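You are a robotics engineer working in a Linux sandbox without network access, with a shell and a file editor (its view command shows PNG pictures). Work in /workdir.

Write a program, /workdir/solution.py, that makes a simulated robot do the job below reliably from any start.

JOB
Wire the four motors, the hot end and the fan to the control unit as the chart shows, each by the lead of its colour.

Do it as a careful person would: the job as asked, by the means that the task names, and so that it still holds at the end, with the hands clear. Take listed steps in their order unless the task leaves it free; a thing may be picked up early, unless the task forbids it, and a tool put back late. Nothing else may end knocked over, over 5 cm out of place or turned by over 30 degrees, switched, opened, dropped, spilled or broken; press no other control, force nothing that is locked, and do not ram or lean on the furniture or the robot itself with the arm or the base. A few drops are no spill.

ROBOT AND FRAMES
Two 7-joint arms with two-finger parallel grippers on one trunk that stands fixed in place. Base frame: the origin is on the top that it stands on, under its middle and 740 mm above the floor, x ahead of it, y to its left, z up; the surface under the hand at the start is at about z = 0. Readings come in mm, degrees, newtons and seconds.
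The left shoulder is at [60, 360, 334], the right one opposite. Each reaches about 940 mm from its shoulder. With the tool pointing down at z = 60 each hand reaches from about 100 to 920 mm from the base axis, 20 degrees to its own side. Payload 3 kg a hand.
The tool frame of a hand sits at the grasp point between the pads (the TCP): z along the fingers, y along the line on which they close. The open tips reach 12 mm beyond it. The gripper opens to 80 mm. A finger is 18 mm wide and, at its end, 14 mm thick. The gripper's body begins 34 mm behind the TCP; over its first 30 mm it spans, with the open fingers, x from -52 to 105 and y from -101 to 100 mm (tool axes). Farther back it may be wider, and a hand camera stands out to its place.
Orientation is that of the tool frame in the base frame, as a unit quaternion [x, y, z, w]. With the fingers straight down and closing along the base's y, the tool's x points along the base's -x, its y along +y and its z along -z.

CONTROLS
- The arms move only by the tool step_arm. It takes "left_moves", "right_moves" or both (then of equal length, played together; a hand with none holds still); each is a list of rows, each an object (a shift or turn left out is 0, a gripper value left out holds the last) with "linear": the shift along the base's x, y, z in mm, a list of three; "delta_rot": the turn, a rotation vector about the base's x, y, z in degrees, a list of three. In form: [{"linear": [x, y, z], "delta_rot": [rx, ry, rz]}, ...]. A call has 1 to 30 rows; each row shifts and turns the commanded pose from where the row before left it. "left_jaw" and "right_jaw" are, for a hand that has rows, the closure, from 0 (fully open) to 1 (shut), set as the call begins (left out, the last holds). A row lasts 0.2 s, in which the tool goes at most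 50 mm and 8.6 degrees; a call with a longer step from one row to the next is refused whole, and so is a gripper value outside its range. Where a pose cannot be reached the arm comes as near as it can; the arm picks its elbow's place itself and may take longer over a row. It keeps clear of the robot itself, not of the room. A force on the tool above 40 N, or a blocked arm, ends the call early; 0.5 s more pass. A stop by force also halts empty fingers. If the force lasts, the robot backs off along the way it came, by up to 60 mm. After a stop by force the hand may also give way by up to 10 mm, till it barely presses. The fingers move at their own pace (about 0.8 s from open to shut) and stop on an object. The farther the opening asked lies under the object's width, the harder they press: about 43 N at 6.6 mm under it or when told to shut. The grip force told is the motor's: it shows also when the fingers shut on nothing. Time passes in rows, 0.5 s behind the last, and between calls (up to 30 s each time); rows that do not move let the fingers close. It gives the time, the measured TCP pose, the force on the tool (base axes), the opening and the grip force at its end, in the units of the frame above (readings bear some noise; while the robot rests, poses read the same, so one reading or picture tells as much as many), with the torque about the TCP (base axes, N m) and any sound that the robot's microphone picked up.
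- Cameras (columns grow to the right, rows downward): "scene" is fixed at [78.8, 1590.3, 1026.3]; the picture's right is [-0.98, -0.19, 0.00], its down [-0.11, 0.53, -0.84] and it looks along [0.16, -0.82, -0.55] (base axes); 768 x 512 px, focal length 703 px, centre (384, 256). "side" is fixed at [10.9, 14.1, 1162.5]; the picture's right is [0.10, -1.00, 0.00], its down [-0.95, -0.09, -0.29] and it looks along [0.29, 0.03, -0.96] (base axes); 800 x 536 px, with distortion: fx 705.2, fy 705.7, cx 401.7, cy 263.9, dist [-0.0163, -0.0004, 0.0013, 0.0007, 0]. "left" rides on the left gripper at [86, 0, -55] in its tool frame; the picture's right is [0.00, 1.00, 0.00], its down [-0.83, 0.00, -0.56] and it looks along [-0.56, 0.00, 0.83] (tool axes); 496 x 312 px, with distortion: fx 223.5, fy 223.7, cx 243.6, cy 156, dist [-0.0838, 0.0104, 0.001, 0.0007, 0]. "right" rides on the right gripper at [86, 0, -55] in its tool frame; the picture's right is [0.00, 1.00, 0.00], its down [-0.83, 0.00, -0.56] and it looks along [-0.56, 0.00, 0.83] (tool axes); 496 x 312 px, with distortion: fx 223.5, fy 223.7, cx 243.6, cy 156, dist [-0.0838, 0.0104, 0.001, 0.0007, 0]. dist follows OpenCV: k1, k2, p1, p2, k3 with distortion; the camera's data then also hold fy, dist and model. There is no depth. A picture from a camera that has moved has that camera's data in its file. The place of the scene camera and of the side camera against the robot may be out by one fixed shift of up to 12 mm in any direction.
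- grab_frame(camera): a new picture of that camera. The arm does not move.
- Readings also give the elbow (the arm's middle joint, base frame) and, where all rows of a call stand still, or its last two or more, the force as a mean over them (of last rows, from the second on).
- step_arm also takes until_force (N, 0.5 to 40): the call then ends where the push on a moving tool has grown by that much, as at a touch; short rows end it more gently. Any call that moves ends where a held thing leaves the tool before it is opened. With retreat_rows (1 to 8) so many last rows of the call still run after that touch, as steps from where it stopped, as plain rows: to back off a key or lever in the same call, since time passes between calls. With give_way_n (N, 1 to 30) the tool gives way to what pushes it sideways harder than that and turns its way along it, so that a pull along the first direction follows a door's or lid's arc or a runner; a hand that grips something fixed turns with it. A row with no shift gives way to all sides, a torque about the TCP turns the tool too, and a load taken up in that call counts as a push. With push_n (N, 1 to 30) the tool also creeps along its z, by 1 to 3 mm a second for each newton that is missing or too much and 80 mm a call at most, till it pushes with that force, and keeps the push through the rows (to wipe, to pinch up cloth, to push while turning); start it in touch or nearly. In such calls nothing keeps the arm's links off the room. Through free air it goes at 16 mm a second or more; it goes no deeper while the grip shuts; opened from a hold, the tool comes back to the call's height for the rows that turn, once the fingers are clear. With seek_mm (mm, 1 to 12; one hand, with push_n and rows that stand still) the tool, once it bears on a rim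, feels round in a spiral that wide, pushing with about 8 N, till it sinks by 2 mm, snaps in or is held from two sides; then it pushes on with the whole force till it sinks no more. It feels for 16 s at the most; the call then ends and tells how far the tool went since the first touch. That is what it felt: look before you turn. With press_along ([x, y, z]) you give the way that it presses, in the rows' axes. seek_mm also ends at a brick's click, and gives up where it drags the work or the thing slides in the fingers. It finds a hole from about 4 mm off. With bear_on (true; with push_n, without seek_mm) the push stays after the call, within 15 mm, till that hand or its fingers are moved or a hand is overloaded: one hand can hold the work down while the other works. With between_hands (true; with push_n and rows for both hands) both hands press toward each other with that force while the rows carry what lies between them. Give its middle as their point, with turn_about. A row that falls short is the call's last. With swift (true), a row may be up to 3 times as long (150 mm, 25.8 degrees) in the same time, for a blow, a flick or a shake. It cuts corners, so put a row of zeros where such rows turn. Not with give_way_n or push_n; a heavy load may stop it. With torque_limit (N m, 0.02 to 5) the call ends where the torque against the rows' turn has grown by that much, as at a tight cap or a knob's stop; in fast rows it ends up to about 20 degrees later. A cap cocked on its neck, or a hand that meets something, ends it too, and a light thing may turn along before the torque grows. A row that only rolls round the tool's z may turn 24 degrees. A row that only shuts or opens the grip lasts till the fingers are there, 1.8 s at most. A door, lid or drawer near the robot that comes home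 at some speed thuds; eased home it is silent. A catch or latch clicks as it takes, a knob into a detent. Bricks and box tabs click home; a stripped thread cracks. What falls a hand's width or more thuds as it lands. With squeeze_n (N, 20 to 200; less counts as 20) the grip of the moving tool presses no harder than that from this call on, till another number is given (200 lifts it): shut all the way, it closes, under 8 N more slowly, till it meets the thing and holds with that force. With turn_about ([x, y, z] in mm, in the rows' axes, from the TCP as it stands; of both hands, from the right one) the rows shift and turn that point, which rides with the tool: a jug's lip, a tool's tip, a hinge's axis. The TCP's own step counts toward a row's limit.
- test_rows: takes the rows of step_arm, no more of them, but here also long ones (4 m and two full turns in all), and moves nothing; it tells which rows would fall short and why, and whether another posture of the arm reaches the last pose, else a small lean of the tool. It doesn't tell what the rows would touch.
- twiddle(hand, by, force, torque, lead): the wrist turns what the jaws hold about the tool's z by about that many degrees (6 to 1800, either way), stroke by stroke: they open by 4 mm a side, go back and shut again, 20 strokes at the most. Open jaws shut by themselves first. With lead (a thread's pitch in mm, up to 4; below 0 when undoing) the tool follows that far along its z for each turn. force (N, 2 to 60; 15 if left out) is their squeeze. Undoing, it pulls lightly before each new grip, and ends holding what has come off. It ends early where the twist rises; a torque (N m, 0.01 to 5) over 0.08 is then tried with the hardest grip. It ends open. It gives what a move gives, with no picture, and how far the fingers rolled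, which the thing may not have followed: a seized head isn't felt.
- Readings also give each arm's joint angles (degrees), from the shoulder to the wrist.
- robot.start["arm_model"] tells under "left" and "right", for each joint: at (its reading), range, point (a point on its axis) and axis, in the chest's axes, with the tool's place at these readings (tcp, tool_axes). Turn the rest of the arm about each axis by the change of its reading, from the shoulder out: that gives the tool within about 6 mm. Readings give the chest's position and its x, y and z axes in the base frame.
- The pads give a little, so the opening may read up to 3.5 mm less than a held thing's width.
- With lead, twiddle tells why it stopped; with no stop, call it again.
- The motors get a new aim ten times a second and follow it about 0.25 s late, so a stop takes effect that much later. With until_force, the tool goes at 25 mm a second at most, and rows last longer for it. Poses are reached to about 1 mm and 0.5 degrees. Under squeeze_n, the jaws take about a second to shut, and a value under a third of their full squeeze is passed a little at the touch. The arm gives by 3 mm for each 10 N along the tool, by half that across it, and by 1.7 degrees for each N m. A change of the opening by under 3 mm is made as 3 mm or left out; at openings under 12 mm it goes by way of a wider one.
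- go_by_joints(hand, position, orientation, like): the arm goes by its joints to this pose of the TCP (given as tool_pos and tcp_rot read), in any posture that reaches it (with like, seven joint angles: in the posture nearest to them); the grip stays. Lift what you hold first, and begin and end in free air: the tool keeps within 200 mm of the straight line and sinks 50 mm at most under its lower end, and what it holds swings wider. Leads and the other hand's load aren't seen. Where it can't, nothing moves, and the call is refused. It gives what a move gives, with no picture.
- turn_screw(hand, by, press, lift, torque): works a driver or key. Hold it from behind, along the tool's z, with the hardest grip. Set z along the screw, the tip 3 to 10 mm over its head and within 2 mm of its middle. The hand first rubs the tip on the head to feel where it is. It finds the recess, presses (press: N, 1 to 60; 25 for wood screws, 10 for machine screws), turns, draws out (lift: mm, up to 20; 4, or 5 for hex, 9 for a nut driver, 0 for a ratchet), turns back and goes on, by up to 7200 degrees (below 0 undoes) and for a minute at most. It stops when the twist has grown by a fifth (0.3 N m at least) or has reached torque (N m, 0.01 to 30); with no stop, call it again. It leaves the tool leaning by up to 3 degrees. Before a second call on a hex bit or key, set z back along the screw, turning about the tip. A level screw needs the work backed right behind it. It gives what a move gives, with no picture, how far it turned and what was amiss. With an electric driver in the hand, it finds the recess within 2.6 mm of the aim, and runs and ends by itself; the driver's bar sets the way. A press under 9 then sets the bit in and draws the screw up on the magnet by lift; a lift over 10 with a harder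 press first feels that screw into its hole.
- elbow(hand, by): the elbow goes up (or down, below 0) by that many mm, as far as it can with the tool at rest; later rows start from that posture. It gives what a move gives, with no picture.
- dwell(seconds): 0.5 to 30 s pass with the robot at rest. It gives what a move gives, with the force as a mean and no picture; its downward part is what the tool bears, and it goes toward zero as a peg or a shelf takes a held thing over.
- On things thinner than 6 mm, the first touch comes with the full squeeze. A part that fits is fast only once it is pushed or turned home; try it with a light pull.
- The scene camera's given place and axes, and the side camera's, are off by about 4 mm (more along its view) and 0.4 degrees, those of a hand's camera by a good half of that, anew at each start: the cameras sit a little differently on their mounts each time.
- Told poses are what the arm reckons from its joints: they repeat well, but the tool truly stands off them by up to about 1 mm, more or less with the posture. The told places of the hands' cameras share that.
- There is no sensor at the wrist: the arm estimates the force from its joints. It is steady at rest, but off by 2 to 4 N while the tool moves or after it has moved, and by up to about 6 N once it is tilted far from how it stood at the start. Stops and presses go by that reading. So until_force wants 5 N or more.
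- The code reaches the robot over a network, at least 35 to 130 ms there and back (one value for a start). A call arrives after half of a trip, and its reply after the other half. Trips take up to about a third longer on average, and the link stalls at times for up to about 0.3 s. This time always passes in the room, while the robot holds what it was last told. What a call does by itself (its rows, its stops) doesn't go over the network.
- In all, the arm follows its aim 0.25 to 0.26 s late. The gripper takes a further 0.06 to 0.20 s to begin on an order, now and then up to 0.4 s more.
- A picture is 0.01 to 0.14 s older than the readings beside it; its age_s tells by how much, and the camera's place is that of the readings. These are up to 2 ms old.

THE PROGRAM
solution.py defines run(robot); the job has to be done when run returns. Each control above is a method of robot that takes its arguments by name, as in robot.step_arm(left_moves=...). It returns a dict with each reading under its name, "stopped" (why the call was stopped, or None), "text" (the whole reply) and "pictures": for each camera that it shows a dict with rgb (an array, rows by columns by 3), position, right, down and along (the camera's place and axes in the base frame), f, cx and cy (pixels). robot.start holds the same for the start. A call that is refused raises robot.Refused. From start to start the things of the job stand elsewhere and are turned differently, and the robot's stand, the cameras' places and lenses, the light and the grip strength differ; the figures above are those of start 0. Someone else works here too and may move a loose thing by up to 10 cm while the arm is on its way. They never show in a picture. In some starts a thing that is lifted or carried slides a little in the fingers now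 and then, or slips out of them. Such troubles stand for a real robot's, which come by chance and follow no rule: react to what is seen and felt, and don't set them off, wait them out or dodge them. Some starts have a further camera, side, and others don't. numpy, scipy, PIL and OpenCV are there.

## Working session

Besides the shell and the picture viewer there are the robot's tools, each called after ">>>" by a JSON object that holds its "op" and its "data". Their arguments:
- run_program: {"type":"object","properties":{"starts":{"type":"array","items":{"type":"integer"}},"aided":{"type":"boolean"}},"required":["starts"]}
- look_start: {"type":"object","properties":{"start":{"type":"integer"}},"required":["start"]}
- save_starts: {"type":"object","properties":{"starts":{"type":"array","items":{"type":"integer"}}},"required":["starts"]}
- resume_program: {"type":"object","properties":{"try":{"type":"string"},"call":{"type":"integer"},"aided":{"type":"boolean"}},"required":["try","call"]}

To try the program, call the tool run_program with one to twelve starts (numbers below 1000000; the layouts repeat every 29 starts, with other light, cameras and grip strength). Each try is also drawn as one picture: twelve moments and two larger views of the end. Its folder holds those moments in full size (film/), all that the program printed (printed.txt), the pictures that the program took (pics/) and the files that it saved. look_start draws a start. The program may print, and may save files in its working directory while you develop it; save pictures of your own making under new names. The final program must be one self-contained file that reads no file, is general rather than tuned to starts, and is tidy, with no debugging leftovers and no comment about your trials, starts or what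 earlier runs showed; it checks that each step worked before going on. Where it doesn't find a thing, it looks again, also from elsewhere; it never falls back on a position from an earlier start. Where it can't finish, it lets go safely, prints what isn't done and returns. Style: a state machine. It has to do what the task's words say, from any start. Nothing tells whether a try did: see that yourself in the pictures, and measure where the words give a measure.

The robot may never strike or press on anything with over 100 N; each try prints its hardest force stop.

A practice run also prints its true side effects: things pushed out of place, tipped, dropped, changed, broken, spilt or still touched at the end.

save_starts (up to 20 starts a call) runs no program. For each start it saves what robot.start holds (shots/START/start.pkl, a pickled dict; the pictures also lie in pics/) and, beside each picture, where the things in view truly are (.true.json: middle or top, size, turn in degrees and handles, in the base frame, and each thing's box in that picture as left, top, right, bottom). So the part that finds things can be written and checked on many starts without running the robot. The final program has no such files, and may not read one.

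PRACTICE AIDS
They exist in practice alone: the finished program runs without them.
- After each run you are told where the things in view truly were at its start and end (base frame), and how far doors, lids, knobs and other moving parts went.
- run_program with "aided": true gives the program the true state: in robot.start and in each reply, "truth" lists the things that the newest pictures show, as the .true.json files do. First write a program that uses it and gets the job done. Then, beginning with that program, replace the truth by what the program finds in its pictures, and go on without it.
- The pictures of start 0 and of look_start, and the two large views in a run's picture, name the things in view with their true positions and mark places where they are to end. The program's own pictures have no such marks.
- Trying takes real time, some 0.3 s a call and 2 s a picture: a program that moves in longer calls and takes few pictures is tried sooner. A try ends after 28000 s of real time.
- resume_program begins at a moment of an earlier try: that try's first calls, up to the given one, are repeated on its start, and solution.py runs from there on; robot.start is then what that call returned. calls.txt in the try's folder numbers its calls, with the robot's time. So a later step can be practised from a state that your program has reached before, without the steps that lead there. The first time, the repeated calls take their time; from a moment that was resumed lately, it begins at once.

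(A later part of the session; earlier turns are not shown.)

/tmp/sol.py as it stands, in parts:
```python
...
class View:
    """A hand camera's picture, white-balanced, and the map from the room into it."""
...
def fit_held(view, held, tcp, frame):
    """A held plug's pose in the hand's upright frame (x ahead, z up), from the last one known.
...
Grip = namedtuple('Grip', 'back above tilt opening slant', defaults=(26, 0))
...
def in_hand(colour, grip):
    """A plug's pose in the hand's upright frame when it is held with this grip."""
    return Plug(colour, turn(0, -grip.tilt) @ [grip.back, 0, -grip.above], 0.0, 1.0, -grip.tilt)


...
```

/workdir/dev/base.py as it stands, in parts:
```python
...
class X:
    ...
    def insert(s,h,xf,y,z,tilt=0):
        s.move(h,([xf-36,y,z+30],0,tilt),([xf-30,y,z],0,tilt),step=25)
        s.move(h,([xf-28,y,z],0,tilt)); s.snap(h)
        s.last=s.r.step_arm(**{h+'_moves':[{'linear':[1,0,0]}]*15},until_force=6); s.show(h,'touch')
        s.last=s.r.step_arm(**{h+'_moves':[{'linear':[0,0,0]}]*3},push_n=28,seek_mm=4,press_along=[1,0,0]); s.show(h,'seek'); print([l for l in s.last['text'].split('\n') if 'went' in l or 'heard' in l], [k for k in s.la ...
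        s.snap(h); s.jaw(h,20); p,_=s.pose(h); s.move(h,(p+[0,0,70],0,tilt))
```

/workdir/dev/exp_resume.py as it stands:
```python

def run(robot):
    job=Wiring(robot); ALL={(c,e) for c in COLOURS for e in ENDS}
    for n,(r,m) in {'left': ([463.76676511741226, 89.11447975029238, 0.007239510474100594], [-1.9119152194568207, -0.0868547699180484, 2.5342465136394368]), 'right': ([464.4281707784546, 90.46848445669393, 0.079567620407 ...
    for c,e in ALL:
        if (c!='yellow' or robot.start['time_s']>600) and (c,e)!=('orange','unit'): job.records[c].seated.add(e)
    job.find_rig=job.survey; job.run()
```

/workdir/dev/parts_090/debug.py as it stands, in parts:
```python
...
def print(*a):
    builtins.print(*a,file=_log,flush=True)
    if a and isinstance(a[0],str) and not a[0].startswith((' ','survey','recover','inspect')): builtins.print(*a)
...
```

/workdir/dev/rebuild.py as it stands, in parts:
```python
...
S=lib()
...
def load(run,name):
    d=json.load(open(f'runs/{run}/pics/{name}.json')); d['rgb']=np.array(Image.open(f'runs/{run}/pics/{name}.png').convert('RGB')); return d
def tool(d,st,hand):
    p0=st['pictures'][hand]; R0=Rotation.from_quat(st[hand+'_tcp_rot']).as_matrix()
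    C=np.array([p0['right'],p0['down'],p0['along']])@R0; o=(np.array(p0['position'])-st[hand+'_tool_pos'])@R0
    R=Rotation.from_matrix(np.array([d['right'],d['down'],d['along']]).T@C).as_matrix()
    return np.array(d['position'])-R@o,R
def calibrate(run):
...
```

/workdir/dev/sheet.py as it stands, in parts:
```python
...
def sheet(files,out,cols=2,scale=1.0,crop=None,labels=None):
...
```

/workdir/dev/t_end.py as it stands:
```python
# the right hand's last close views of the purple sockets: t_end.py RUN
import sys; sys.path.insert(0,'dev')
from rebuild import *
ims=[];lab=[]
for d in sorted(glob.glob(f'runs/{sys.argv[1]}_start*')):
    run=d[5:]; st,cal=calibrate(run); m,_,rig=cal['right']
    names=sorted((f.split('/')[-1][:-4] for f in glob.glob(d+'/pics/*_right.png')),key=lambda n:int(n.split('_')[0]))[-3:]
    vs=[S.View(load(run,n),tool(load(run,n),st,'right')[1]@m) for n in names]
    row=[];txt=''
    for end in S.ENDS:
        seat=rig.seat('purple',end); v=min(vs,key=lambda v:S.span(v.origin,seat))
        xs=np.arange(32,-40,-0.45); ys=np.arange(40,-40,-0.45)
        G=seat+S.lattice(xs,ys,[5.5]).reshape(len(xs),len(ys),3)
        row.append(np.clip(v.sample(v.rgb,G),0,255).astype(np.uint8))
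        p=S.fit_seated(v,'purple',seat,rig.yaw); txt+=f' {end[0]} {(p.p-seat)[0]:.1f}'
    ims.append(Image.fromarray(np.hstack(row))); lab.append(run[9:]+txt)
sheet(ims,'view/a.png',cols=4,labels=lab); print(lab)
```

View /workdir/view/a.png

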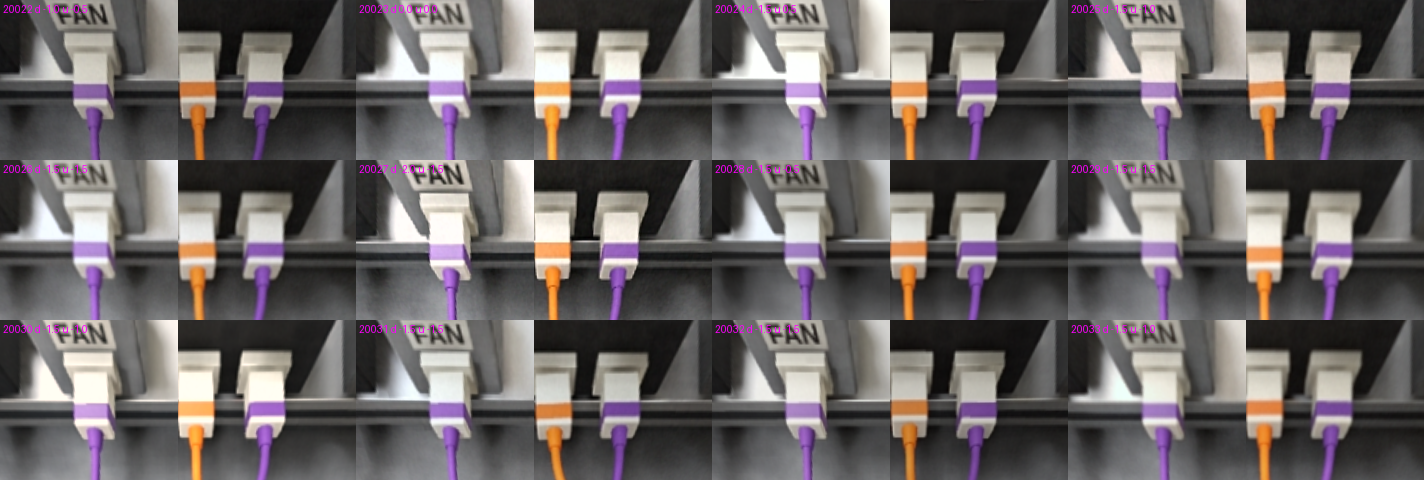

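>>> {"op": "run_program", "data": {"starts": [20034,20035,20036,20037,20038,20039,20040,20041,20042,20043,20044,20045]}}

```text
start 20034: the program ran to its end; ended at 596 s after 350 calls; force stops 0; side effects: none; picture: runs/091_start20034/film.png
truly, at the start (base frame, mm): red lead middle [388.0, 68.0, 3.0]; red plug middle [389.0, -116.0, 6.0], turned -180.0 degrees; red plug middle [386.0, 250.0, 6.0], turned 0.0 degrees; green lead middle [267.0, 52.0, 3.0]; green plug middle [218.0, -124.0, 6.0], turned 164.0 degrees; green plug middle [317.0, 229.0, 6.0], turned -16.0 degrees; blue lead middle [395.0, 242.0, 3.0]; blue plug middle [429.0, 62.0, 6.0], turned -169.0 degrees; blue plug middle [360.0, 422.0, 6.0], turned 11.0 degrees; yellow lead middle [231.0, -192.0, 4.0]; yellow plug middle [239.0, -376.0, 6.0], turned -176.0 degrees; yellow plug middle [211.0, -11.0, 6.0], turned 4.0 degrees; orange lead middle [368.0, -310.0, 3.0]; orange plug middle [438.0, -479.0, 6.0], turned -160.0 degrees; orange plug middle [314.0, -135.0, 6.0], turned 20.0 degrees; purple lead middle [413.0, -209.0, 3.0]
truly, at the end (base frame, mm): red lead middle [359.0, 52.0, 17.0]; red plug middle [454.0, 90.0, 35.0], turned -91.0 degrees; red plug middle [453.0, 21.0, 37.0], turned -92.0 degrees; green lead middle [386.0, 121.0, 27.0]; green plug middle [454.0, 250.0, 36.0], turned -89.0 degrees; green plug middle [454.0, -12.0, 37.0], turned -90.0 degrees; blue lead middle [373.0, 65.0, 17.0]; blue plug middle [453.0, -43.0, 36.0], turned -94.0 degrees; blue plug middle [454.0, 170.0, 36.0], turned -90.0 degrees; yellow lead middle [372.0, -186.0, 24.0]; yellow plug middle [453.0, -76.0, 37.0], turned -90.0 degrees; yellow plug middle [454.0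, -290.0, 36.0], turned -90.0 degrees; orange lead middle [387.0, -243.0, 24.0]; orange plug middle [454.0, -370.0, 37.0], turned -90.0 degrees; orange plug middle [454.0, -109.0, 36.0], turned 92.0 degrees; purple lead middle [359.0, -183.0, 17.0]
All six leads are wired.

start 20035: the program ran to its end; ended at 889 s after 500 calls; force stops 0; side effects: none; picture: runs/091_start20035/film.png
truly, at the start (base frame, mm): red lead middle [213.0, 229.0, 3.0]; red plug middle [261.0, 52.0, 6.0], turned -165.0 degrees; red plug middle [164.0, 405.0, 6.0], turned 15.0 degrees; green lead middle [397.0, 282.0, 5.0]; green plug middle [394.0, 100.0, 6.0], turned -177.0 degrees; green plug middle [406.0, 464.0, 8.0], turned -2.0 degrees; blue lead middle [414.0, 349.0, 4.0]; blue plug middle [435.0, 168.0, 6.0], turned -174.0 degrees; blue plug middle [395.0, 530.0, 6.0], turned 6.0 degrees; yellow lead middle [353.0, -126.0, 4.0]; yellow plug middle [410.0, -299.0, 6.0], turned -159.0 degrees; yellow plug middle [304.0, 50.0, 6.0], turned 16.0 degrees; orange lead middle [390.0, -139.0, 3.0]; orange plug middle [335.0, -315.0, 6.0], turned 164.0 degrees; orange plug middle [445.0, 36.0, 6.0], turned -17.0 degrees; purple lead middle [412.0, -210.0, 4.0]
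truly, at the end (base frame, mm): red lead middle [359.0, 154.0, 19.0]; red plug middle [453.0, 190.0, 37.0], turned -91.0 degrees; red plug middle [454.0, 120.0, 36.0], turned -90.0 degrees; green lead middle [387.0, 221.0, 21.0]; green plug middle [454.0, 88.0, 36.0], turned -90.0 degrees; green plug middle [454.0, 350.0, 36.0], turned -89.0 degrees; blue lead middle [375.0, 163.0, 17.0]; blue plug middle [454.0, 56.0, 37.0], turned -90.0 degrees; blue plug middle [453.0, 269.0, 37.0], turned -88.0 degrees; yellow lead middle [373.0, -85.0, 21.0]; yellow plug middle [454.0, 23.0, 37.0], turned -89.0 degrees; yellow plug middle [454.0, -190.0, 37.0], turned -90.0 degrees; orange lead middle [387.0, -137.0, 22.0]; orange plug middle [454.0, -9.0, 37.0], turned -88.0 degrees; orange plug middle [454.0, -270.0, 36.0], turned -91.0 degrees; purple lead middle [360.0, -88.0, 15.0]
Setback: the right arm did not arrive: stopped in row 3 (right hand): the held thing left the tool; the commanded pose is now the measured one
Setback: the orange lead is caught, or has slipped
Setback: the left arm did not arrive: stopped in row 5 (left hand): the held thing left the tool; the commanded pose is now the measured one
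All six leads are wired.

start 20036: the program ran to its end; ended at 804 s after 460 calls; force stops 0; side effects: none; picture: runs/091_start20036/film.png
truly, at the start (base frame, mm): red lead middle [184.0, 140.0, 3.0]; red plug middle [130.0, -35.0, 6.0], turned 163.0 degrees; red plug middle [238.0, 315.0, 6.0], turned -17.0 degrees; green lead middle [383.0, 309.0, 3.0]; green plug middle [420.0, 132.0, 6.0], turned -162.0 degrees; green plug middle [350.0, 488.0, 6.0], turned 12.0 degrees; blue lead middle [436.0, 241.0, 3.0]; blue plug middle [434.0, 58.0, 6.0], turned 178.0 degrees; blue plug middle [431.0, 425.0, 6.0], turned 0.0 degrees; yellow lead middle [388.0, -354.0, 3.0]; yellow plug middle [374.0, -536.0, 6.0], turned 176.0 degrees; yellow plug middle [402.0, -171.0, 6.0], turned -4.0 degrees; orange lead middle [261.0, -228.0, 3.0]; orange plug middle [303.0, -406.0, 6.0], turned -167.0 degrees; orange plug middle [218.0, -50.0, 6.0], turned 13.0 degrees; purple lead middle [343.0, -290.0, 3.0]
truly, at the end (base frame, mm): red lead middle [361.0, 108.0, 19.0]; red plug middle [454.0, 70.0, 37.0], turned 90.0 degrees; red plug middle [454.0, 140.0, 37.0], turned 90.0 degrees; green lead middle [387.0, 171.0, 21.0]; green plug middle [454.0, 38.0, 36.0], turned -89.0 degrees; green plug middle [454.0, 300.0, 36.0], turned -90.0 degrees; blue lead middle [374.0, 113.0, 17.0]; blue plug middle [454.0, 6.0, 36.0], turned -90.0 degrees; blue plug middle [453.0, 220.0, 36.0], turned -89.0 degrees; yellow lead middle [373.0, -139.0, 25.0]; yellow plug middle [453.0, -240.0, 36.0], turned 91.0 degrees; yellow plug middle [453.0, -27.0, 37.0], turned 95.0 degrees; orange lead middle [386.0, -186.0, 28.0]; orange plug middle [454.0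, -320.0, 36.0], turned -91.0 degrees; orange plug middle [454.0, -58.0, 36.0], turned -92.0 degrees; purple lead middle [359.0, -131.0, 21.0]
All six leads are wired.

start 20037: the program ran to its end; ended at 816 s after 468 calls; force stops 0; side effects: none; picture: runs/091_start20037/film.png
truly, at the start (base frame, mm): red lead middle [231.0, 355.0, 3.0]; red plug middle [216.0, 172.0, 6.0], turned 175.0 degrees; red plug middle [247.0, 537.0, 6.0], turned -5.0 degrees; green lead middle [377.0, 391.0, 3.0]; green plug middle [381.0, 208.0, 6.0], turned -179.0 degrees; green plug middle [372.0, 574.0, 6.0], turned 1.0 degrees; blue lead middle [439.0, 311.0, 3.0]; blue plug middle [399.0, 133.0, 6.0], turned 167.0 degrees; blue plug middle [479.0, 490.0, 6.0], turned -13.0 degrees; yellow lead middle [184.0, -63.0, 3.0]; yellow plug middle [198.0, -246.0, 6.0], turned -175.0 degrees; yellow plug middle [169.0, 119.0, 6.0], turned 5.0 degrees; orange lead middle [258.0, -140.0, 3.0]; orange plug middle [296.0, -319.0, 6.0], turned -168.0 degrees; orange plug middle [221.0, 39.0, 6.0], turned 12.0 degrees; purple lead middle [404.0, -190.0, 3.0]
truly, at the end (base frame, mm): red lead middle [359.0, 202.0, 18.0]; red plug middle [454.0, 240.0, 36.0], turned -90.0 degrees; red plug middle [454.0, 170.0, 36.0], turned -90.0 degrees; green lead middle [387.0, 270.0, 22.0]; green plug middle [454.0, 138.0, 36.0], turned -89.0 degrees; green plug middle [454.0, 400.0, 36.0], turned -89.0 degrees; blue lead middle [375.0, 210.0, 16.0]; blue plug middle [453.0, 106.0, 37.0], turned -88.0 degrees; blue plug middle [454.0, 320.0, 36.0], turned -89.0 degrees; yellow lead middle [372.0, -37.0, 26.0]; yellow plug middle [454.0, 74.0, 37.0], turned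 -89.0 degrees; yellow plug middle [454.0, -140.0, 36.0], turned -90.0 degrees; orange lead middle [385.0, -88.0, 24.0]; orange plug middle [454.0, 42.0, 36.0], turned -89.0 degrees; orange plug middle [454.0, -220.0, 35.0], turned -91.0 degrees; purple lead middle [365.0, 1.0, 24.0]
Setback: the green plug did not go into the device
All six leads are wired.

start 20038: the program ran to its end; ended at 671 s after 413 calls; force stops 0; side effects: none; picture: runs/091_start20038/film.png
truly, at the start (base frame, mm): red lead middle [189.0, -43.0, 3.0]; red plug middle [148.0, -222.0, 6.0], turned 167.0 degrees; red plug middle [230.0, 135.0, 6.0], turned -13.0 degrees; green lead middle [378.0, 166.0, 3.0]; green plug middle [427.0, -8.0, 6.0], turned -163.0 degrees; green plug middle [316.0, 336.0, 6.0], turned 25.0 degrees; blue lead middle [361.0, 145.0, 4.0]; blue plug middle [356.0, -35.0, 6.0], turned -171.0 degrees; blue plug middle [381.0, 326.0, 6.0], turned -3.0 degrees; yellow lead middle [322.0, -459.0, 3.0]; yellow plug middle [366.0, -636.0, 6.0], turned -167.0 degrees; yellow plug middle [267.0, -285.0, 6.0], turned 21.0 degrees; orange lead middle [303.0, -380.0, 5.0]; orange plug middle [304.0, -565.0, 6.0], turned -177.0 degrees; orange plug middle [284.0, -199.0, 6.0], turned 3.0 degrees; purple lead middle [279.0, -353.0, 3.0]
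truly, at the end (base frame, mm): red lead middle [359.0, -49.0, 20.0]; red plug middle [454.0, -10.0, 37.0], turned -91.0 degrees; red plug middle [454.0, -80.0, 37.0], turned -90.0 degrees; green lead middle [387.0, 21.0, 22.0]; green plug middle [454.0, 150.0, 36.0], turned -89.0 degrees; green plug middle [454.0, -112.0, 36.0], turned -90.0 degrees; blue lead middle [374.0, -37.0, 17.0]; blue plug middle [454.0, -144.0, 37.0], turned -89.0 degrees; blue plug middle [454.0, 70.0, 36.0], turned -89.0 degrees; yellow lead middle [373.0, -285.0, 17.0]; yellow plug middle [454.0, -390.0, 36.0], turned -91.0 degrees; yellow plug middle [454.0, -176.0, 36.0], turned -89.0 degrees; orange lead middle [388.0, -341.0, 20.0]; orange plug middle [454.0, -470.0, 36.0], turned -90.0 degrees; orange plug middle [454.0, -207.0, 36.0], turned -93.0 degrees; purple lead middle [362.0, -253.0, 26.0]
All six leads are wired.

start 20039: the program ran to its end; ended at 651 s after 377 calls; force stops 0; side effects: none; picture: runs/091_start20039/film.png
truly, at the start (base frame, mm): red lead middle [380.0, 377.0, 3.0]; red plug middle [424.0, 200.0, 6.0], turned -166.0 degrees; red plug middle [328.0, 552.0, 6.0], turned 17.0 degrees; green lead middle [343.0, 344.0, 4.0]; green plug middle [296.0, 168.0, 6.0], turned 167.0 degrees; green plug middle [412.0, 513.0, 6.0], turned -26.0 degrees; blue lead middle [369.0, 210.0, 3.0]; blue plug middle [407.0, 31.0, 6.0], turned -168.0 degrees; blue plug middle [330.0, 389.0, 6.0], turned 13.0 degrees; yellow lead middle [223.0, -113.0, 3.0]; yellow plug middle [232.0, -296.0, 6.0], turned -177.0 degrees; yellow plug middle [214.0, 69.0, 6.0], turned 3.0 degrees; orange lead middle [411.0, -258.0, 3.0]; orange plug middle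 [382.0, -439.0, 6.0], turned 171.0 degrees; orange plug middle [442.0, -77.0, 6.0], turned -7.0 degrees; purple lead middle [448.0, -275.0, 4.0]
truly, at the end (base frame, mm): red lead middle [359.0, 151.0, 16.0]; red plug middle [454.0, 120.0, 36.0], turned -89.0 degrees; red plug middle [454.0, 190.0, 36.0], turned -91.0 degrees; green lead middle [385.0, 223.0, 24.0]; green plug middle [454.0, 89.0, 36.0], turned -93.0 degrees; green plug middle [454.0, 350.0, 36.0], turned -89.0 degrees; blue lead middle [372.0, 164.0, 22.0]; blue plug middle [454.0, 57.0, 36.0], turned -92.0 degrees; blue plug middle [454.0, 270.0, 36.0], turned -90.0 degrees; yellow lead middle [372.0, -85.0, 22.0]; yellow plug middle [454.0, 24.0, 37.0], turned -90.0 degrees; yellow plug middle [454.0, -190.0, 36.0], turned -90.0 degrees; orange lead middle [386.0, -139.0, 23.0]; orange plug middle [454.0, -270.0, 36.0], turned -90.0 degrees; orange plug middle [453.0, -9.0, 36.0], turned -87.0 degrees; purple lead middle [361.0, -90.0, 16.0]
All six leads are wired.

start 20040: the program ran to its end; ended at 728 s after 406 calls; force stops 0; side effects: none; picture: runs/091_start20040/film.png
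truly, at the start (base frame, mm): red lead middle [173.0, 25.0, 3.0]; red plug middle [231.0, -149.0, 6.0], turned -161.0 degrees; red plug middle [115.0, 198.0, 6.0], turned 19.0 degrees; green lead middle [427.0, 88.0, 3.0]; green plug middle [447.0, -94.0, 6.0], turned -174.0 degrees; green plug middle [408.0, 270.0, 6.0], turned 6.0 degrees; blue lead middle [418.0, -30.0, 3.0]; blue plug middle [438.0, -212.0, 6.0], turned -174.0 degrees; blue plug middle [398.0, 152.0, 6.0], turned 6.0 degrees; yellow lead middle [339.0, -309.0, 3.0]; yellow plug middle [401.0, -481.0, 6.0], turned -160.0 degrees; yellow plug middle [276.0, -137.0, 6.0], turned 20.0 degrees; orange lead middle [391.0, -433.0, 4.0]; orange plug middle [407.0, -614.0, 6.0], turned -179.0 degrees; orange plug middle [401.0, -248.0, 6.0], turned 1.0 degrees; purple lead middle [315.0, -380.0, 4.0]
truly, at the end (base frame, mm): red lead middle [359.0, -50.0, 19.0]; red plug middle [454.0, -10.0, 36.0], turned -90.0 degrees; red plug middle [454.0, -80.0, 36.0], turned -90.0 degrees; green lead middle [386.0, 21.0, 23.0]; green plug middle [454.0, -112.0, 36.0], turned -89.0 degrees; green plug middle [454.0, 150.0, 36.0], turned -89.0 degrees; blue lead middle [372.0, -37.0, 18.0]; blue plug middle [454.0, 69.0, 36.0], turned -88.0 degrees; blue plug middle [454.0, -144.0, 36.0], turned -92.0 degrees; yellow lead middle [376.0, -284.0, 15.0]; yellow plug middle [454.0, -390.0, 36.0], turned -90.0 degrees; yellow plug middle [454.0, -175.0, 36.0], turned -92.0 degrees; orange lead middle [383.0, -340.0, 25.0]; orange plug middle [454.0, -470.0, 36.0], turned -90.0 degrees; orange plug middle [454.0, -208.0, 37.0], turned -90.0 degrees; purple lead middle [360.0, -286.0, 16.0]
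All six leads are wired.

start 20041: the program ran to its end; ended at 705 s after 398 calls; force stops 0; side effects: none; picture: runs/091_start20041/film.png
truly, at the start (base frame, mm): red lead middle [163.0, 108.0, 3.0]; red plug middle [159.0, -75.0, 6.0], turned 179.0 degrees; red plug middle [166.0, 291.0, 6.0], turned -1.0 degrees; green lead middle [429.0, 78.0, 3.0]; green plug middle [430.0, -105.0, 6.0], turned 180.0 degrees; green plug middle [429.0, 261.0, 6.0], turned -1.0 degrees; blue lead middle [442.0, 219.0, 3.0]; blue plug middle [446.0, 36.0, 6.0], turned -178.0 degrees; blue plug middle [435.0, 402.0, 6.0], turned 2.0 degrees; yellow lead middle [382.0, -390.0, 3.0]; yellow plug middle [349.0, -570.0, 6.0], turned 170.0 degrees; yellow plug middle [415.0, -210.0, 6.0], turned -10.0 degrees; orange lead middle [250.0, -235.0, 4.0]; orange plug middle [228.0, -416.0, 6.0], turned 175.0 degrees; orange plug middle [272.0, -54.0, 6.0], turned -6.0 degrees; purple lead middle [246.0, -163.0, 3.0]
truly, at the end (base frame, mm): red lead middle [360.0, 49.0, 17.0]; red plug middle [454.0, 90.0, 36.0], turned -91.0 degrees; red plug middle [454.0, 20.0, 37.0], turned -90.0 degrees; green lead middle [388.0, 120.0, 20.0]; green plug middle [453.0, 250.0, 37.0], turned -89.0 degrees; green plug middle [454.0, -13.0, 36.0], turned -88.0 degrees; blue lead middle [374.0, 64.0, 17.0]; blue plug middle [454.0, -44.0, 37.0], turned -90.0 degrees; blue plug middle [454.0, 170.0, 36.0], turned -90.0 degrees; yellow lead middle [373.0, -186.0, 18.0]; yellow plug middle [454.0, -290.0, 36.0], turned -90.0 degrees; yellow plug middle [454.0, -77.0, 36.0], turned -87.0 degrees; orange lead middle [387.0, -237.0, 23.0]; orange plug middle [454.0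, -108.0, 37.0], turned -92.0 degrees; orange plug middle [454.0, -370.0, 36.0], turned -91.0 degrees; purple lead middle [360.0, -189.0, 19.0]
All six leads are wired.

start 20042: the program ran to its end; ended at 1026 s after 567 calls; force stops 0; side effects: none; picture: runs/091_start20042/film.png
truly, at the start (base frame, mm): red lead middle [292.0, 228.0, 5.0]; red plug middle [334.0, 51.0, 6.0], turned -165.0 degrees; red plug middle [240.0, 401.0, 6.0], turned 22.0 degrees; green lead middle [284.0, 177.0, 3.0]; green plug middle [276.0, -4.0, 6.0], turned -180.0 degrees; green plug middle [292.0, 359.0, 6.0], turned 5.0 degrees; blue lead middle [367.0, 225.0, 3.0]; blue plug middle [373.0, 42.0, 6.0], turned -178.0 degrees; blue plug middle [362.0, 408.0, 6.0], turned 2.0 degrees; yellow lead middle [195.0, -157.0, 3.0]; yellow plug middle [231.0, -337.0, 6.0], turned -169.0 degrees; yellow plug middle [159.0, 22.0, 6.0], turned 11.0 degrees; orange lead middle [317.0, -328.0, 3.0]; orange plug middle [315.0, -511.0, 6.0], turned 180.0 degrees; orange plug middle [318.0, -145.0, 6.0], turned 0.0 degrees; purple lead middle [419.0, -182.0, 3.0]
truly, at the end (base frame, mm): red lead middle [361.0, 50.0, 20.0]; red plug middle [454.0, 90.0, 37.0], turned -91.0 degrees; red plug middle [454.0, 20.0, 36.0], turned -89.0 degrees; green lead middle [390.0, 121.0, 23.0]; green plug middle [454.0, 250.0, 37.0], turned -89.0 degrees; green plug middle [454.0, -12.0, 37.0], turned -90.0 degrees; blue lead middle [374.0, 65.0, 18.0]; blue plug middle [454.0, -44.0, 37.0], turned -91.0 degrees; blue plug middle [454.0, 170.0, 37.0], turned -90.0 degrees; yellow lead middle [374.0, -180.0, 23.0]; yellow plug middle [454.0, -290.0, 36.0], turned 90.0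 degrees; yellow plug middle [454.0, -76.0, 36.0], turned 89.0 degrees; orange lead middle [385.0, -242.0, 27.0]; orange plug middle [453.0, -109.0, 36.0], turned 94.0 degrees; orange plug middle [454.0, -369.0, 36.0], turned 88.0 degrees; purple lead middle [367.0, -151.0, 17.0]
All six leads are wired.

start 20043: the program ran to its end; ended at 656 s after 373 calls; force stops 0; side effects: none; picture: runs/091_start20043/film.png
truly, at the start (base frame, mm): red lead middle [213.0, 264.0, 3.0]; red plug middle [158.0, 89.0, 6.0], turned 162.0 degrees; red plug middle [268.0, 439.0, 6.0], turned -18.0 degrees; green lead middle [401.0, 311.0, 3.0]; green plug middle [395.0, 129.0, 6.0], turned -178.0 degrees; green plug middle [404.0, 494.0, 6.0], turned 4.0 degrees; blue lead middle [361.0, 258.0, 3.0]; blue plug middle [381.0, 78.0, 6.0], turned -168.0 degrees; blue plug middle [380.0, 438.0, 6.0], turned -14.0 degrees; yellow lead middle [253.0, -116.0, 4.0]; yellow plug middle [234.0, -298.0, 6.0], turned 175.0 degrees; yellow plug middle [272.0, 65.0, 6.0], turned -5.0 degrees; orange lead middle [232.0, -183.0, 3.0]; orange plug middle [283.0, -359.0, 6.0], turned -164.0 degrees; orange plug middle [180.0, -7.0, 6.0], turned 16.0 degrees; purple lead middle [438.0, -271.0, 3.0]
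truly, at the end (base frame, mm): red lead middle [359.0, 152.0, 18.0]; red plug middle [454.0, 120.0, 37.0], turned -89.0 degrees; red plug middle [454.0, 190.0, 36.0], turned -90.0 degrees; green lead middle [388.0, 219.0, 20.0]; green plug middle [454.0, 87.0, 36.0], turned -88.0 degrees; green plug middle [454.0, 350.0, 36.0], turned -89.0 degrees; blue lead middle [374.0, 164.0, 17.0]; blue plug middle [454.0, 56.0, 36.0], turned -90.0 degrees; blue plug middle [454.0, 270.0, 36.0], turned -90.0 degrees; yellow lead middle [372.0, -86.0, 21.0]; yellow plug middle [454.0, 23.0, 36.0], turned -88.0 degrees; yellow plug middle [454.0, -190.0, 36.0], turned -90.0 degrees; orange lead middle [385.0, -138.0, 26.0]; orange plug middle [454.0, -8.0, 36.0], turned -90.0 degrees; orange plug middle [454.0, -270.0, 36.0], turned -91.0 degrees; purple lead middle [360.0, -86.0, 16.0]
All six leads are wired.

start 20044: the program ran to its end; ended at 803 s after 479 calls; force stops 0; side effects: none; picture: runs/091_start20044/film.png
truly, at the start (base frame, mm): red lead middle [217.0, 79.0, 3.0]; red plug middle [189.0, -102.0, 6.0], turned 171.0 degrees; red plug middle [245.0, 260.0, 6.0], turned -9.0 degrees; green lead middle [420.0, 169.0, 3.0]; green plug middle [432.0, -14.0, 6.0], turned -176.0 degrees; green plug middle [407.0, 351.0, 6.0], turned 4.0 degrees; blue lead middle [347.0, 218.0, 3.0]; blue plug middle [336.0, 36.0, 6.0], turned 176.0 degrees; blue plug middle [359.0, 401.0, 6.0], turned -4.0 degrees; yellow lead middle [326.0, -388.0, 3.0]; yellow plug middle [376.0, -564.0, 6.0], turned -164.0 degrees; yellow plug middle [275.0, -212.0, 6.0], turned 16.0 degrees; orange lead middle [297.0, -204.0, 3.0]; orange plug middle [309.0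, -388.0, 6.0], turned -171.0 degrees; orange plug middle [253.0, -26.0, 6.0], turned 9.0 degrees; purple lead middle [456.0, -268.0, 3.0]
truly, at the end (base frame, mm): red lead middle [359.0, 49.0, 20.0]; red plug middle [454.0, 90.0, 37.0], turned -90.0 degrees; red plug middle [454.0, 20.0, 37.0], turned -89.0 degrees; green lead middle [386.0, 122.0, 22.0]; green plug middle [454.0, -11.0, 36.0], turned -92.0 degrees; green plug middle [454.0, 250.0, 37.0], turned -90.0 degrees; blue lead middle [373.0, 64.0, 18.0]; blue plug middle [454.0, -43.0, 36.0], turned -92.0 degrees; blue plug middle [454.0, 170.0, 36.0], turned -90.0 degrees; yellow lead middle [371.0, -186.0, 27.0]; yellow plug middle [454.0, -290.0, 36.0], turned -90.0 degrees; yellow plug middle [454.0, -76.0, 37.0], turned -90.0 degrees; orange lead middle [383.0, -239.0, 26.0]; orange plug middle [454.0, -370.0, 36.0], turned -90.0 degrees; orange plug middle [454.0, -109.0, 36.0], turned -87.0 degrees; purple lead middle [368.0, -145.0, 24.0]
Setback: the left arm did not arrive: stopped in row 6 (right hand): the held thing left the tool; the commanded pose is now the measured one
All six leads are wired.

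start 20045: the program ran to its end; ended at 716 s after 416 calls; force stops 0; side effects: none; picture: runs/091_start20045/film.png
truly, at the start (base frame, mm): red lead middle [204.0, 240.0, 3.0]; red plug middle [239.0, 61.0, 6.0], turned -169.0 degrees; red plug middle [168.0, 420.0, 6.0], turned 11.0 degrees; green lead middle [412.0, 332.0, 3.0]; green plug middle [387.0, 151.0, 6.0], turned 167.0 degrees; green plug middle [436.0, 514.0, 6.0], turned -3.0 degrees; blue lead middle [426.0, 162.0, 3.0]; blue plug middle [418.0, -21.0, 6.0], turned 177.0 degrees; blue plug middle [435.0, 345.0, 6.0], turned -3.0 degrees; yellow lead middle [298.0, -256.0, 3.0]; yellow plug middle [314.0, -438.0, 6.0], turned -175.0 degrees; yellow plug middle [278.0, -76.0, 6.0], turned 4.0 degrees; orange lead middle [293.0, -213.0, 4.0]; orange plug middle [264.0, -393.0, 6.0], turned 173.0 degrees; orange plug middle [315.0, -33.0, 6.0], turned -5.0 degrees; purple lead middle [327.0, -108.0, 6.0]
truly, at the end (base frame, mm): red lead middle [359.0, 152.0, 18.0]; red plug middle [454.0, 190.0, 36.0], turned -91.0 degrees; red plug middle [454.0, 120.0, 36.0], turned -90.0 degrees; green lead middle [387.0, 218.0, 22.0]; green plug middle [454.0, 88.0, 37.0], turned -90.0 degrees; green plug middle [454.0, 350.0, 37.0], turned -89.0 degrees; blue lead middle [375.0, 163.0, 16.0]; blue plug middle [454.0, 270.0, 36.0], turned -90.0 degrees; blue plug middle [454.0, 56.0, 36.0], turned -90.0 degrees; yellow lead middle [373.0, -86.0, 17.0]; yellow plug middle [454.0, 23.0, 36.0], turned -88.0 degrees; yellow plug middle [454.0, -190.0, 36.0], turned -90.0 degrees; orange lead middle [387.0, -138.0, 22.0]; orange plug middle [454.0, -270.0, 36.0], turned -90.0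 degrees; orange plug middle [454.0, -8.0, 37.0], turned -89.0 degrees; purple lead middle [360.0, -85.0, 19.0]
All six leads are wired.
```

```bash
cd /workdir && rm -f view/a.png; python3 dev/t_end.py 091; for s in 20035 20037 20044; do echo == $s; cat runs/091_start$s/printed.txt; ls runs/091_start$s; done; head -5 runs/091_start20037/calls.txt
```

```text
091_start20034 [(0.83, [463.0, -63.0]), (0.85, [465.0, -60.0]), (0.86, [463.0, -63.0]), (0.85, [467.0, -60.0])]
091_start20035 [(0.83, [464.0, 38.0]), (0.88, [464.0, 38.0]), (0.82, [464.0, 37.0]), (0.84, [463.0, 38.0])]
091_start20036 [(0.85, [464.0, -8.0]), (0.86, [465.0, -6.0]), (0.83, [466.0, -10.0]), (0.86, [464.0, -8.0])]
091_start20037 [(0.84, [467.0, 82.0]), (0.88, [463.0, 88.0]), (0.84, [466.0, 85.0]), (0.86, [463.0, 88.0])]
091_start20038 [(0.78, [534.0, -7.0]), (0.84, [470.0, -164.0]), (0.83, [464.0, -156.0]), (0.83, [469.0, -164.0])]
091_start20039 [(0.86, [463.0, 39.0]), (0.89, [466.0, 39.0]), (0.81, [463.0, 38.0]), (0.89, [466.0, 39.0])]
091_start20040 [(0.75, [530.0, 526.0]), (0.84, [464.0, -165.0]), (0.86, [466.0, -160.0]), (0.84, [465.0, -165.0])]
091_start20041 [(0.84, [530.0, 141.0]), (0.84, [462.0, -60.0]), (0.83, [465.0, -62.0]), (0.85, [463.0, -61.0])]
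091_start20042 [(0.82, [463.0, -66.0]), (0.86, [461.0, -60.0]), (0.85, [464.0, -66.0]), (0.87, [463.0, -58.0])]
091_start20043 [(0.85, [464.0, 38.0]), (0.83, [461.0, 36.0]), (0.86, [465.0, 38.0]), (0.83, [462.0, 38.0])]
091_start20044 [(0.86, [466.0, -64.0]), (0.87, [467.0, -64.0]), (0.87, [466.0, -63.0]), (0.85, [466.0, -63.0])]
091_start20045 [(0.87, [463.0, 37.0]), (0.85, [465.0, 42.0]), (0.83, [463.0, 38.0]), (0.84, [465.0, 42.0])]
['20034 d -1.5 u -1.0', '20035 d -1.0 u -1.5', '20036 d -1.0 u -1.0', '20037 d -2.0 u -0.0', '20038 d -2.5 u 0.0', '20039 d -2.0 u -2.5', '20040 d -1.5 u -1.5', '20041 d -1.5 u -0.5', '20042 d -2.0 u -2.5', '20043 d -1.5 u -1.0', '20044 d -1.5 u -0.5', '20045 d -1.5 u 0.0']
== 20035
Setback: the right arm did not arrive: stopped in row 3 (right hand): the held thing left the tool; the commanded pose is now the measured one
Setback: the orange lead is caught, or has slipped
Setback: the left arm did not arrive: stopped in row 5 (left hand): the held thing left the tool; the commanded pose is now the measured one
All six leads are wired.
calls.txt
film
film.png
pics
printed.txt
solution.py
== 20037
Setback: the green plug did not go into the device
All six leads are wired.
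calls.txt
film
film.png
pics
printed.txt
solution.py
== 20044
Setback: the left arm did not arrive: stopped in row 6 (right hand): the held thing left the tool; the commanded pose is now the measured one
All six leads are wired.
calls.txt
film
film.png
pics
printed.txt
solution.py
1 0.8 s step_arm
2 1.9 s step_arm
3 2.7 s step_arm
4 3.5 s step_arm
5 5.0 s go_by_joints
```

View /workdir/view/a.png

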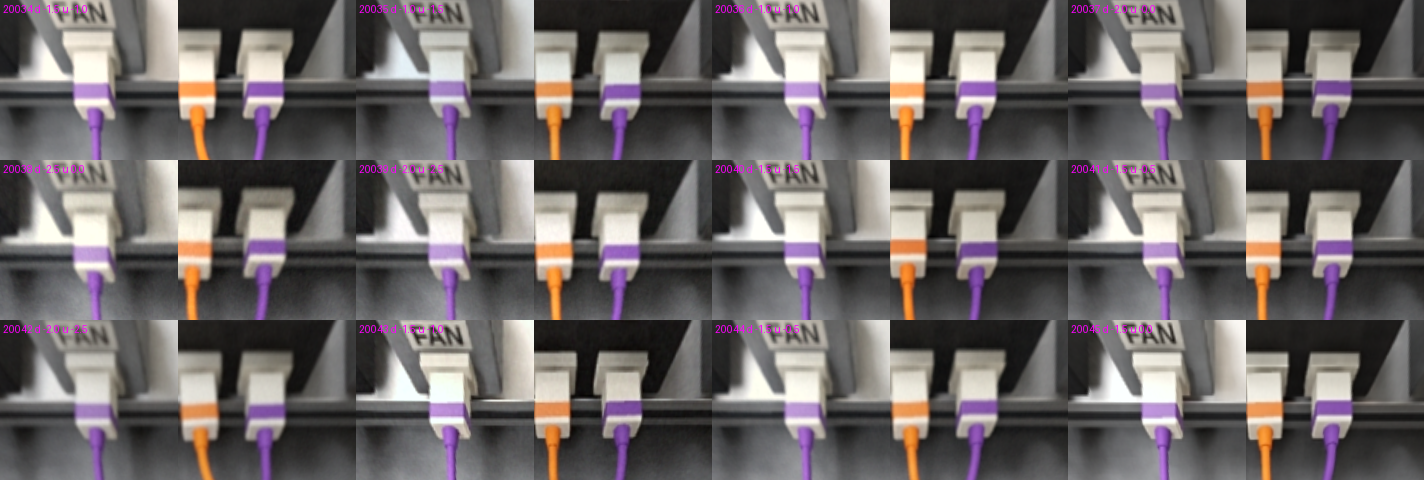

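View /workdir/runs/091_start20035/film.png

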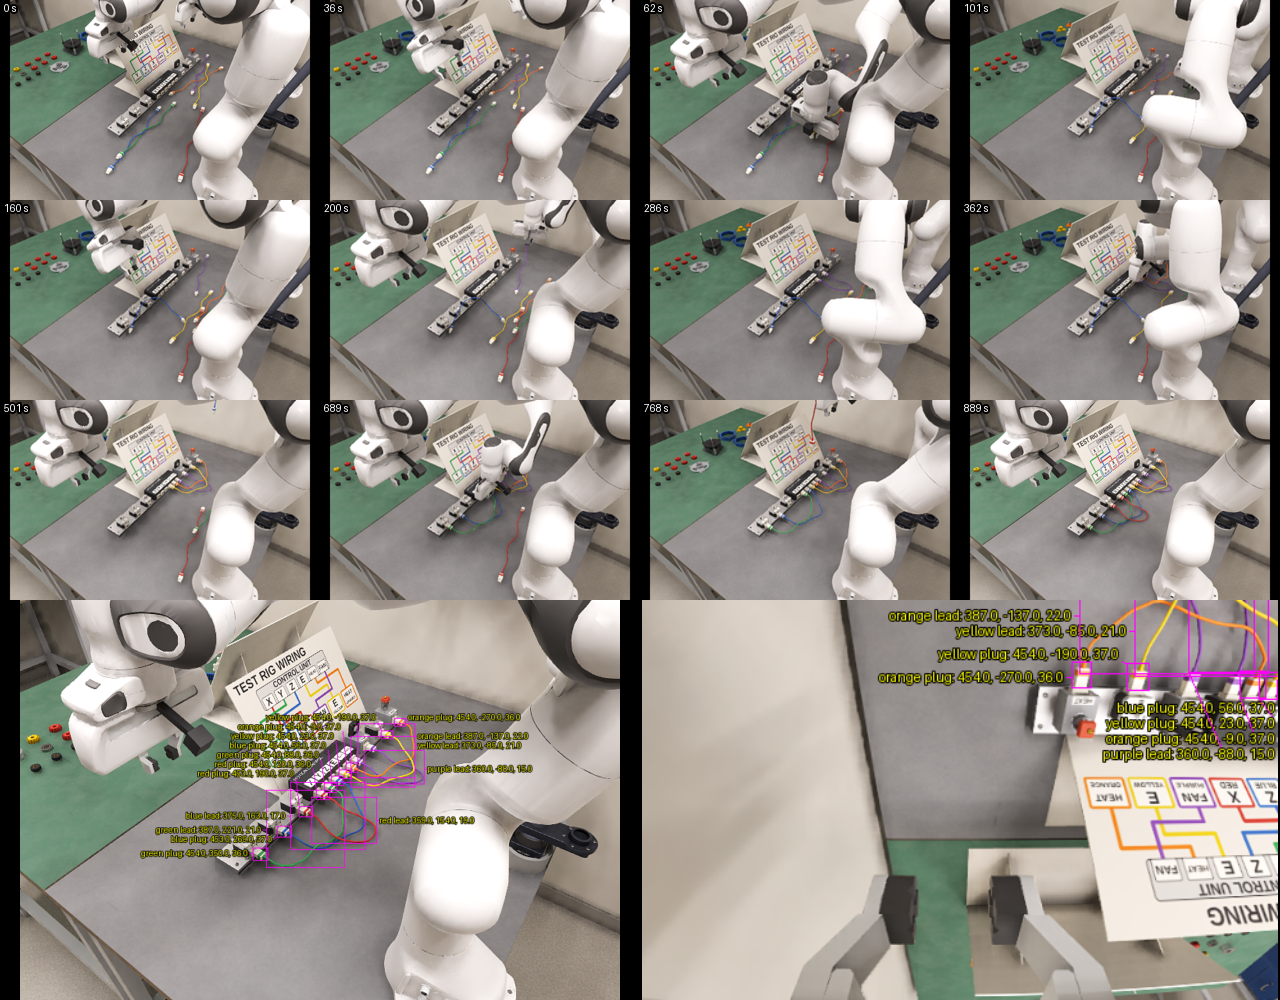

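View /workdir/runs/091_start20037/film.png

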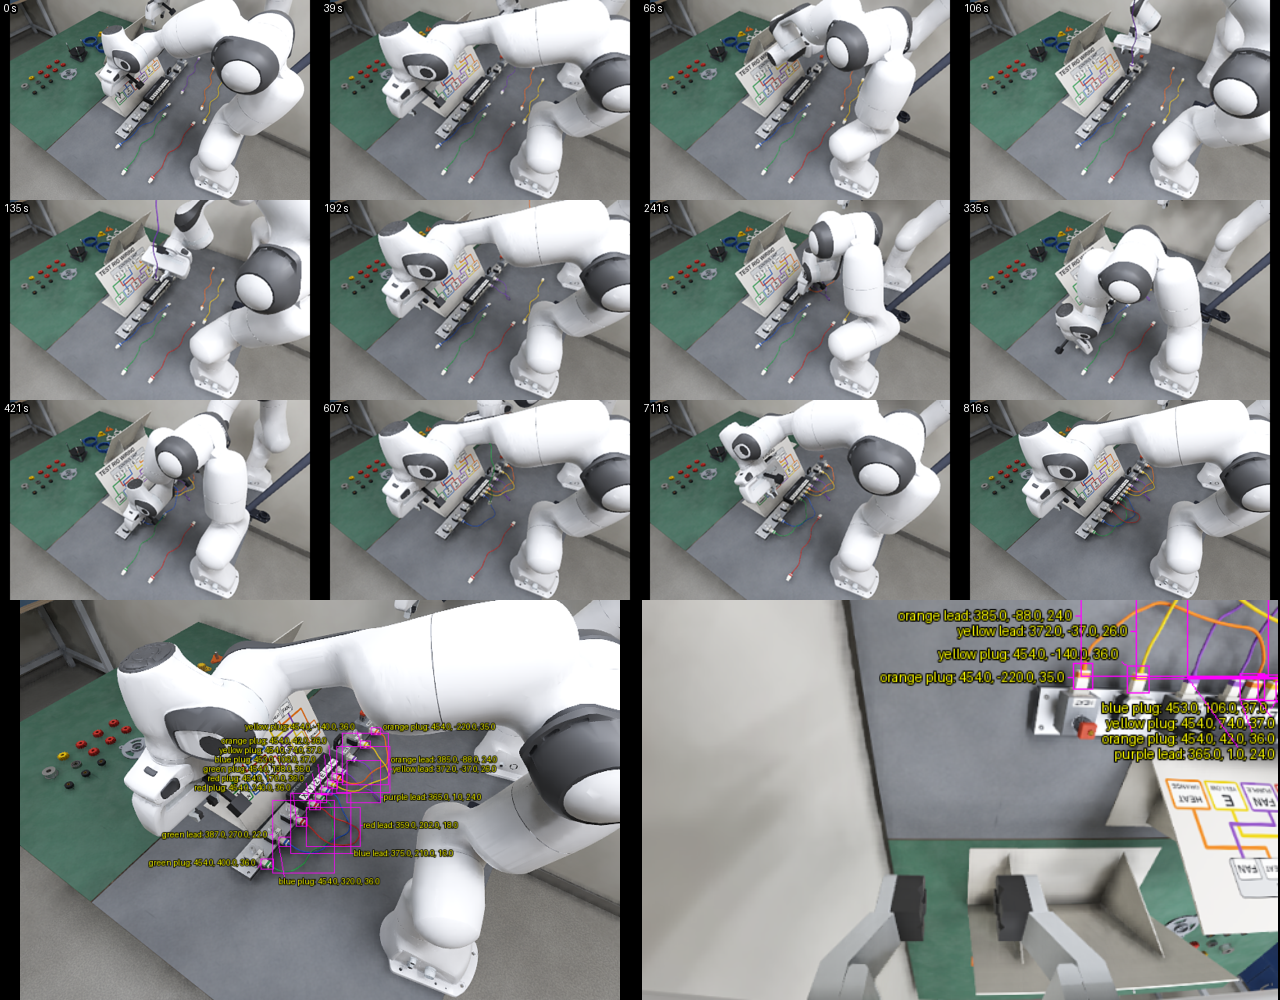

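```bash
cd /workdir && python3 - <<'E'
import sys; sys.path.insert(0,'dev')
from rebuild import *
run='091_start20037'; st,cal=calibrate(run)
for h,(m,match,r) in cal.items(): print(h,m.round(1),round(match,2),r.origin.round(1),round(r.yaw,2))
T={int(l.split()[0]):float(l.split()[1]) for l in open(f'runs/{run}/calls.txt') if l.split()[0].isdigit()}
names=sorted((f.split('/')[-1][:-4] for f in glob.glob(f'runs/{run}/pics/*_left.png')),key=lambda n:int(n.split('_')[0]))
ims=[];lab=[]
for n in names[1:]:
    d=load(run,n); p,R=tool(d,st,'left')
    if abs(p[1]-400)<25 and p[2]<90 and p[0]>380:
        v=S.View(d,R@cal['left'][0]); held=S.fit_held(v,S.in_hand('green',S.Grip(4,9.5,0,44)),p,R*[-1,1,-1])
        print(n,T.get(int(n.split('_')[0])),p.round(1),held.p.round(1),round(held.yaw,1),round(held.pitch,1),round(held.match,2))
        ims.append(Image.fromarray(d['rgb'][40:280,124:364]).resize((480,480),Image.LANCZOS)); lab.append(n)
sheet(ims,'view/b.png',cols=3,labels=lab)
E
```

```text
091_start20037 [(0.84, [467.0, 82.0]), (0.88, [463.0, 88.0]), (0.84, [466.0, 85.0]), (0.86, [463.0, 88.0])]
left [-1.9  2.   7.8] 0.61 [463.8  88.5   0. ] -0.11
right [ 2.4 -2.4 -4.4] 0.61 [464.2  89.2   0. ] 0.09
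352_left 634.3 [428.7 397.7  46.5] [  2.6   0.  -11.5] 0.4 6.0 0.67
357_left 642.6 [424.5 398.6  44.2] [  2.6  -0.1 -11.4] -0.2 7.6 0.68
363_left 652.2 [424.9 399.   42.7] [  2.4  -0.1 -11.3] 0.1 9.7 0.66
368_left 660.4 [426.5 398.6  40.5] [  1.9  -0.  -11.1] 0.3 14.1 0.59
373_left 665.8 [426.9 399.3  40.4] [  1.5  -0.1 -12.4] -0.3 8.5 0.57
405_left 718.7 [425.9 397.9  45.5] [ 4.1  0.1 -9. ] 0.7 0.0 0.7
```

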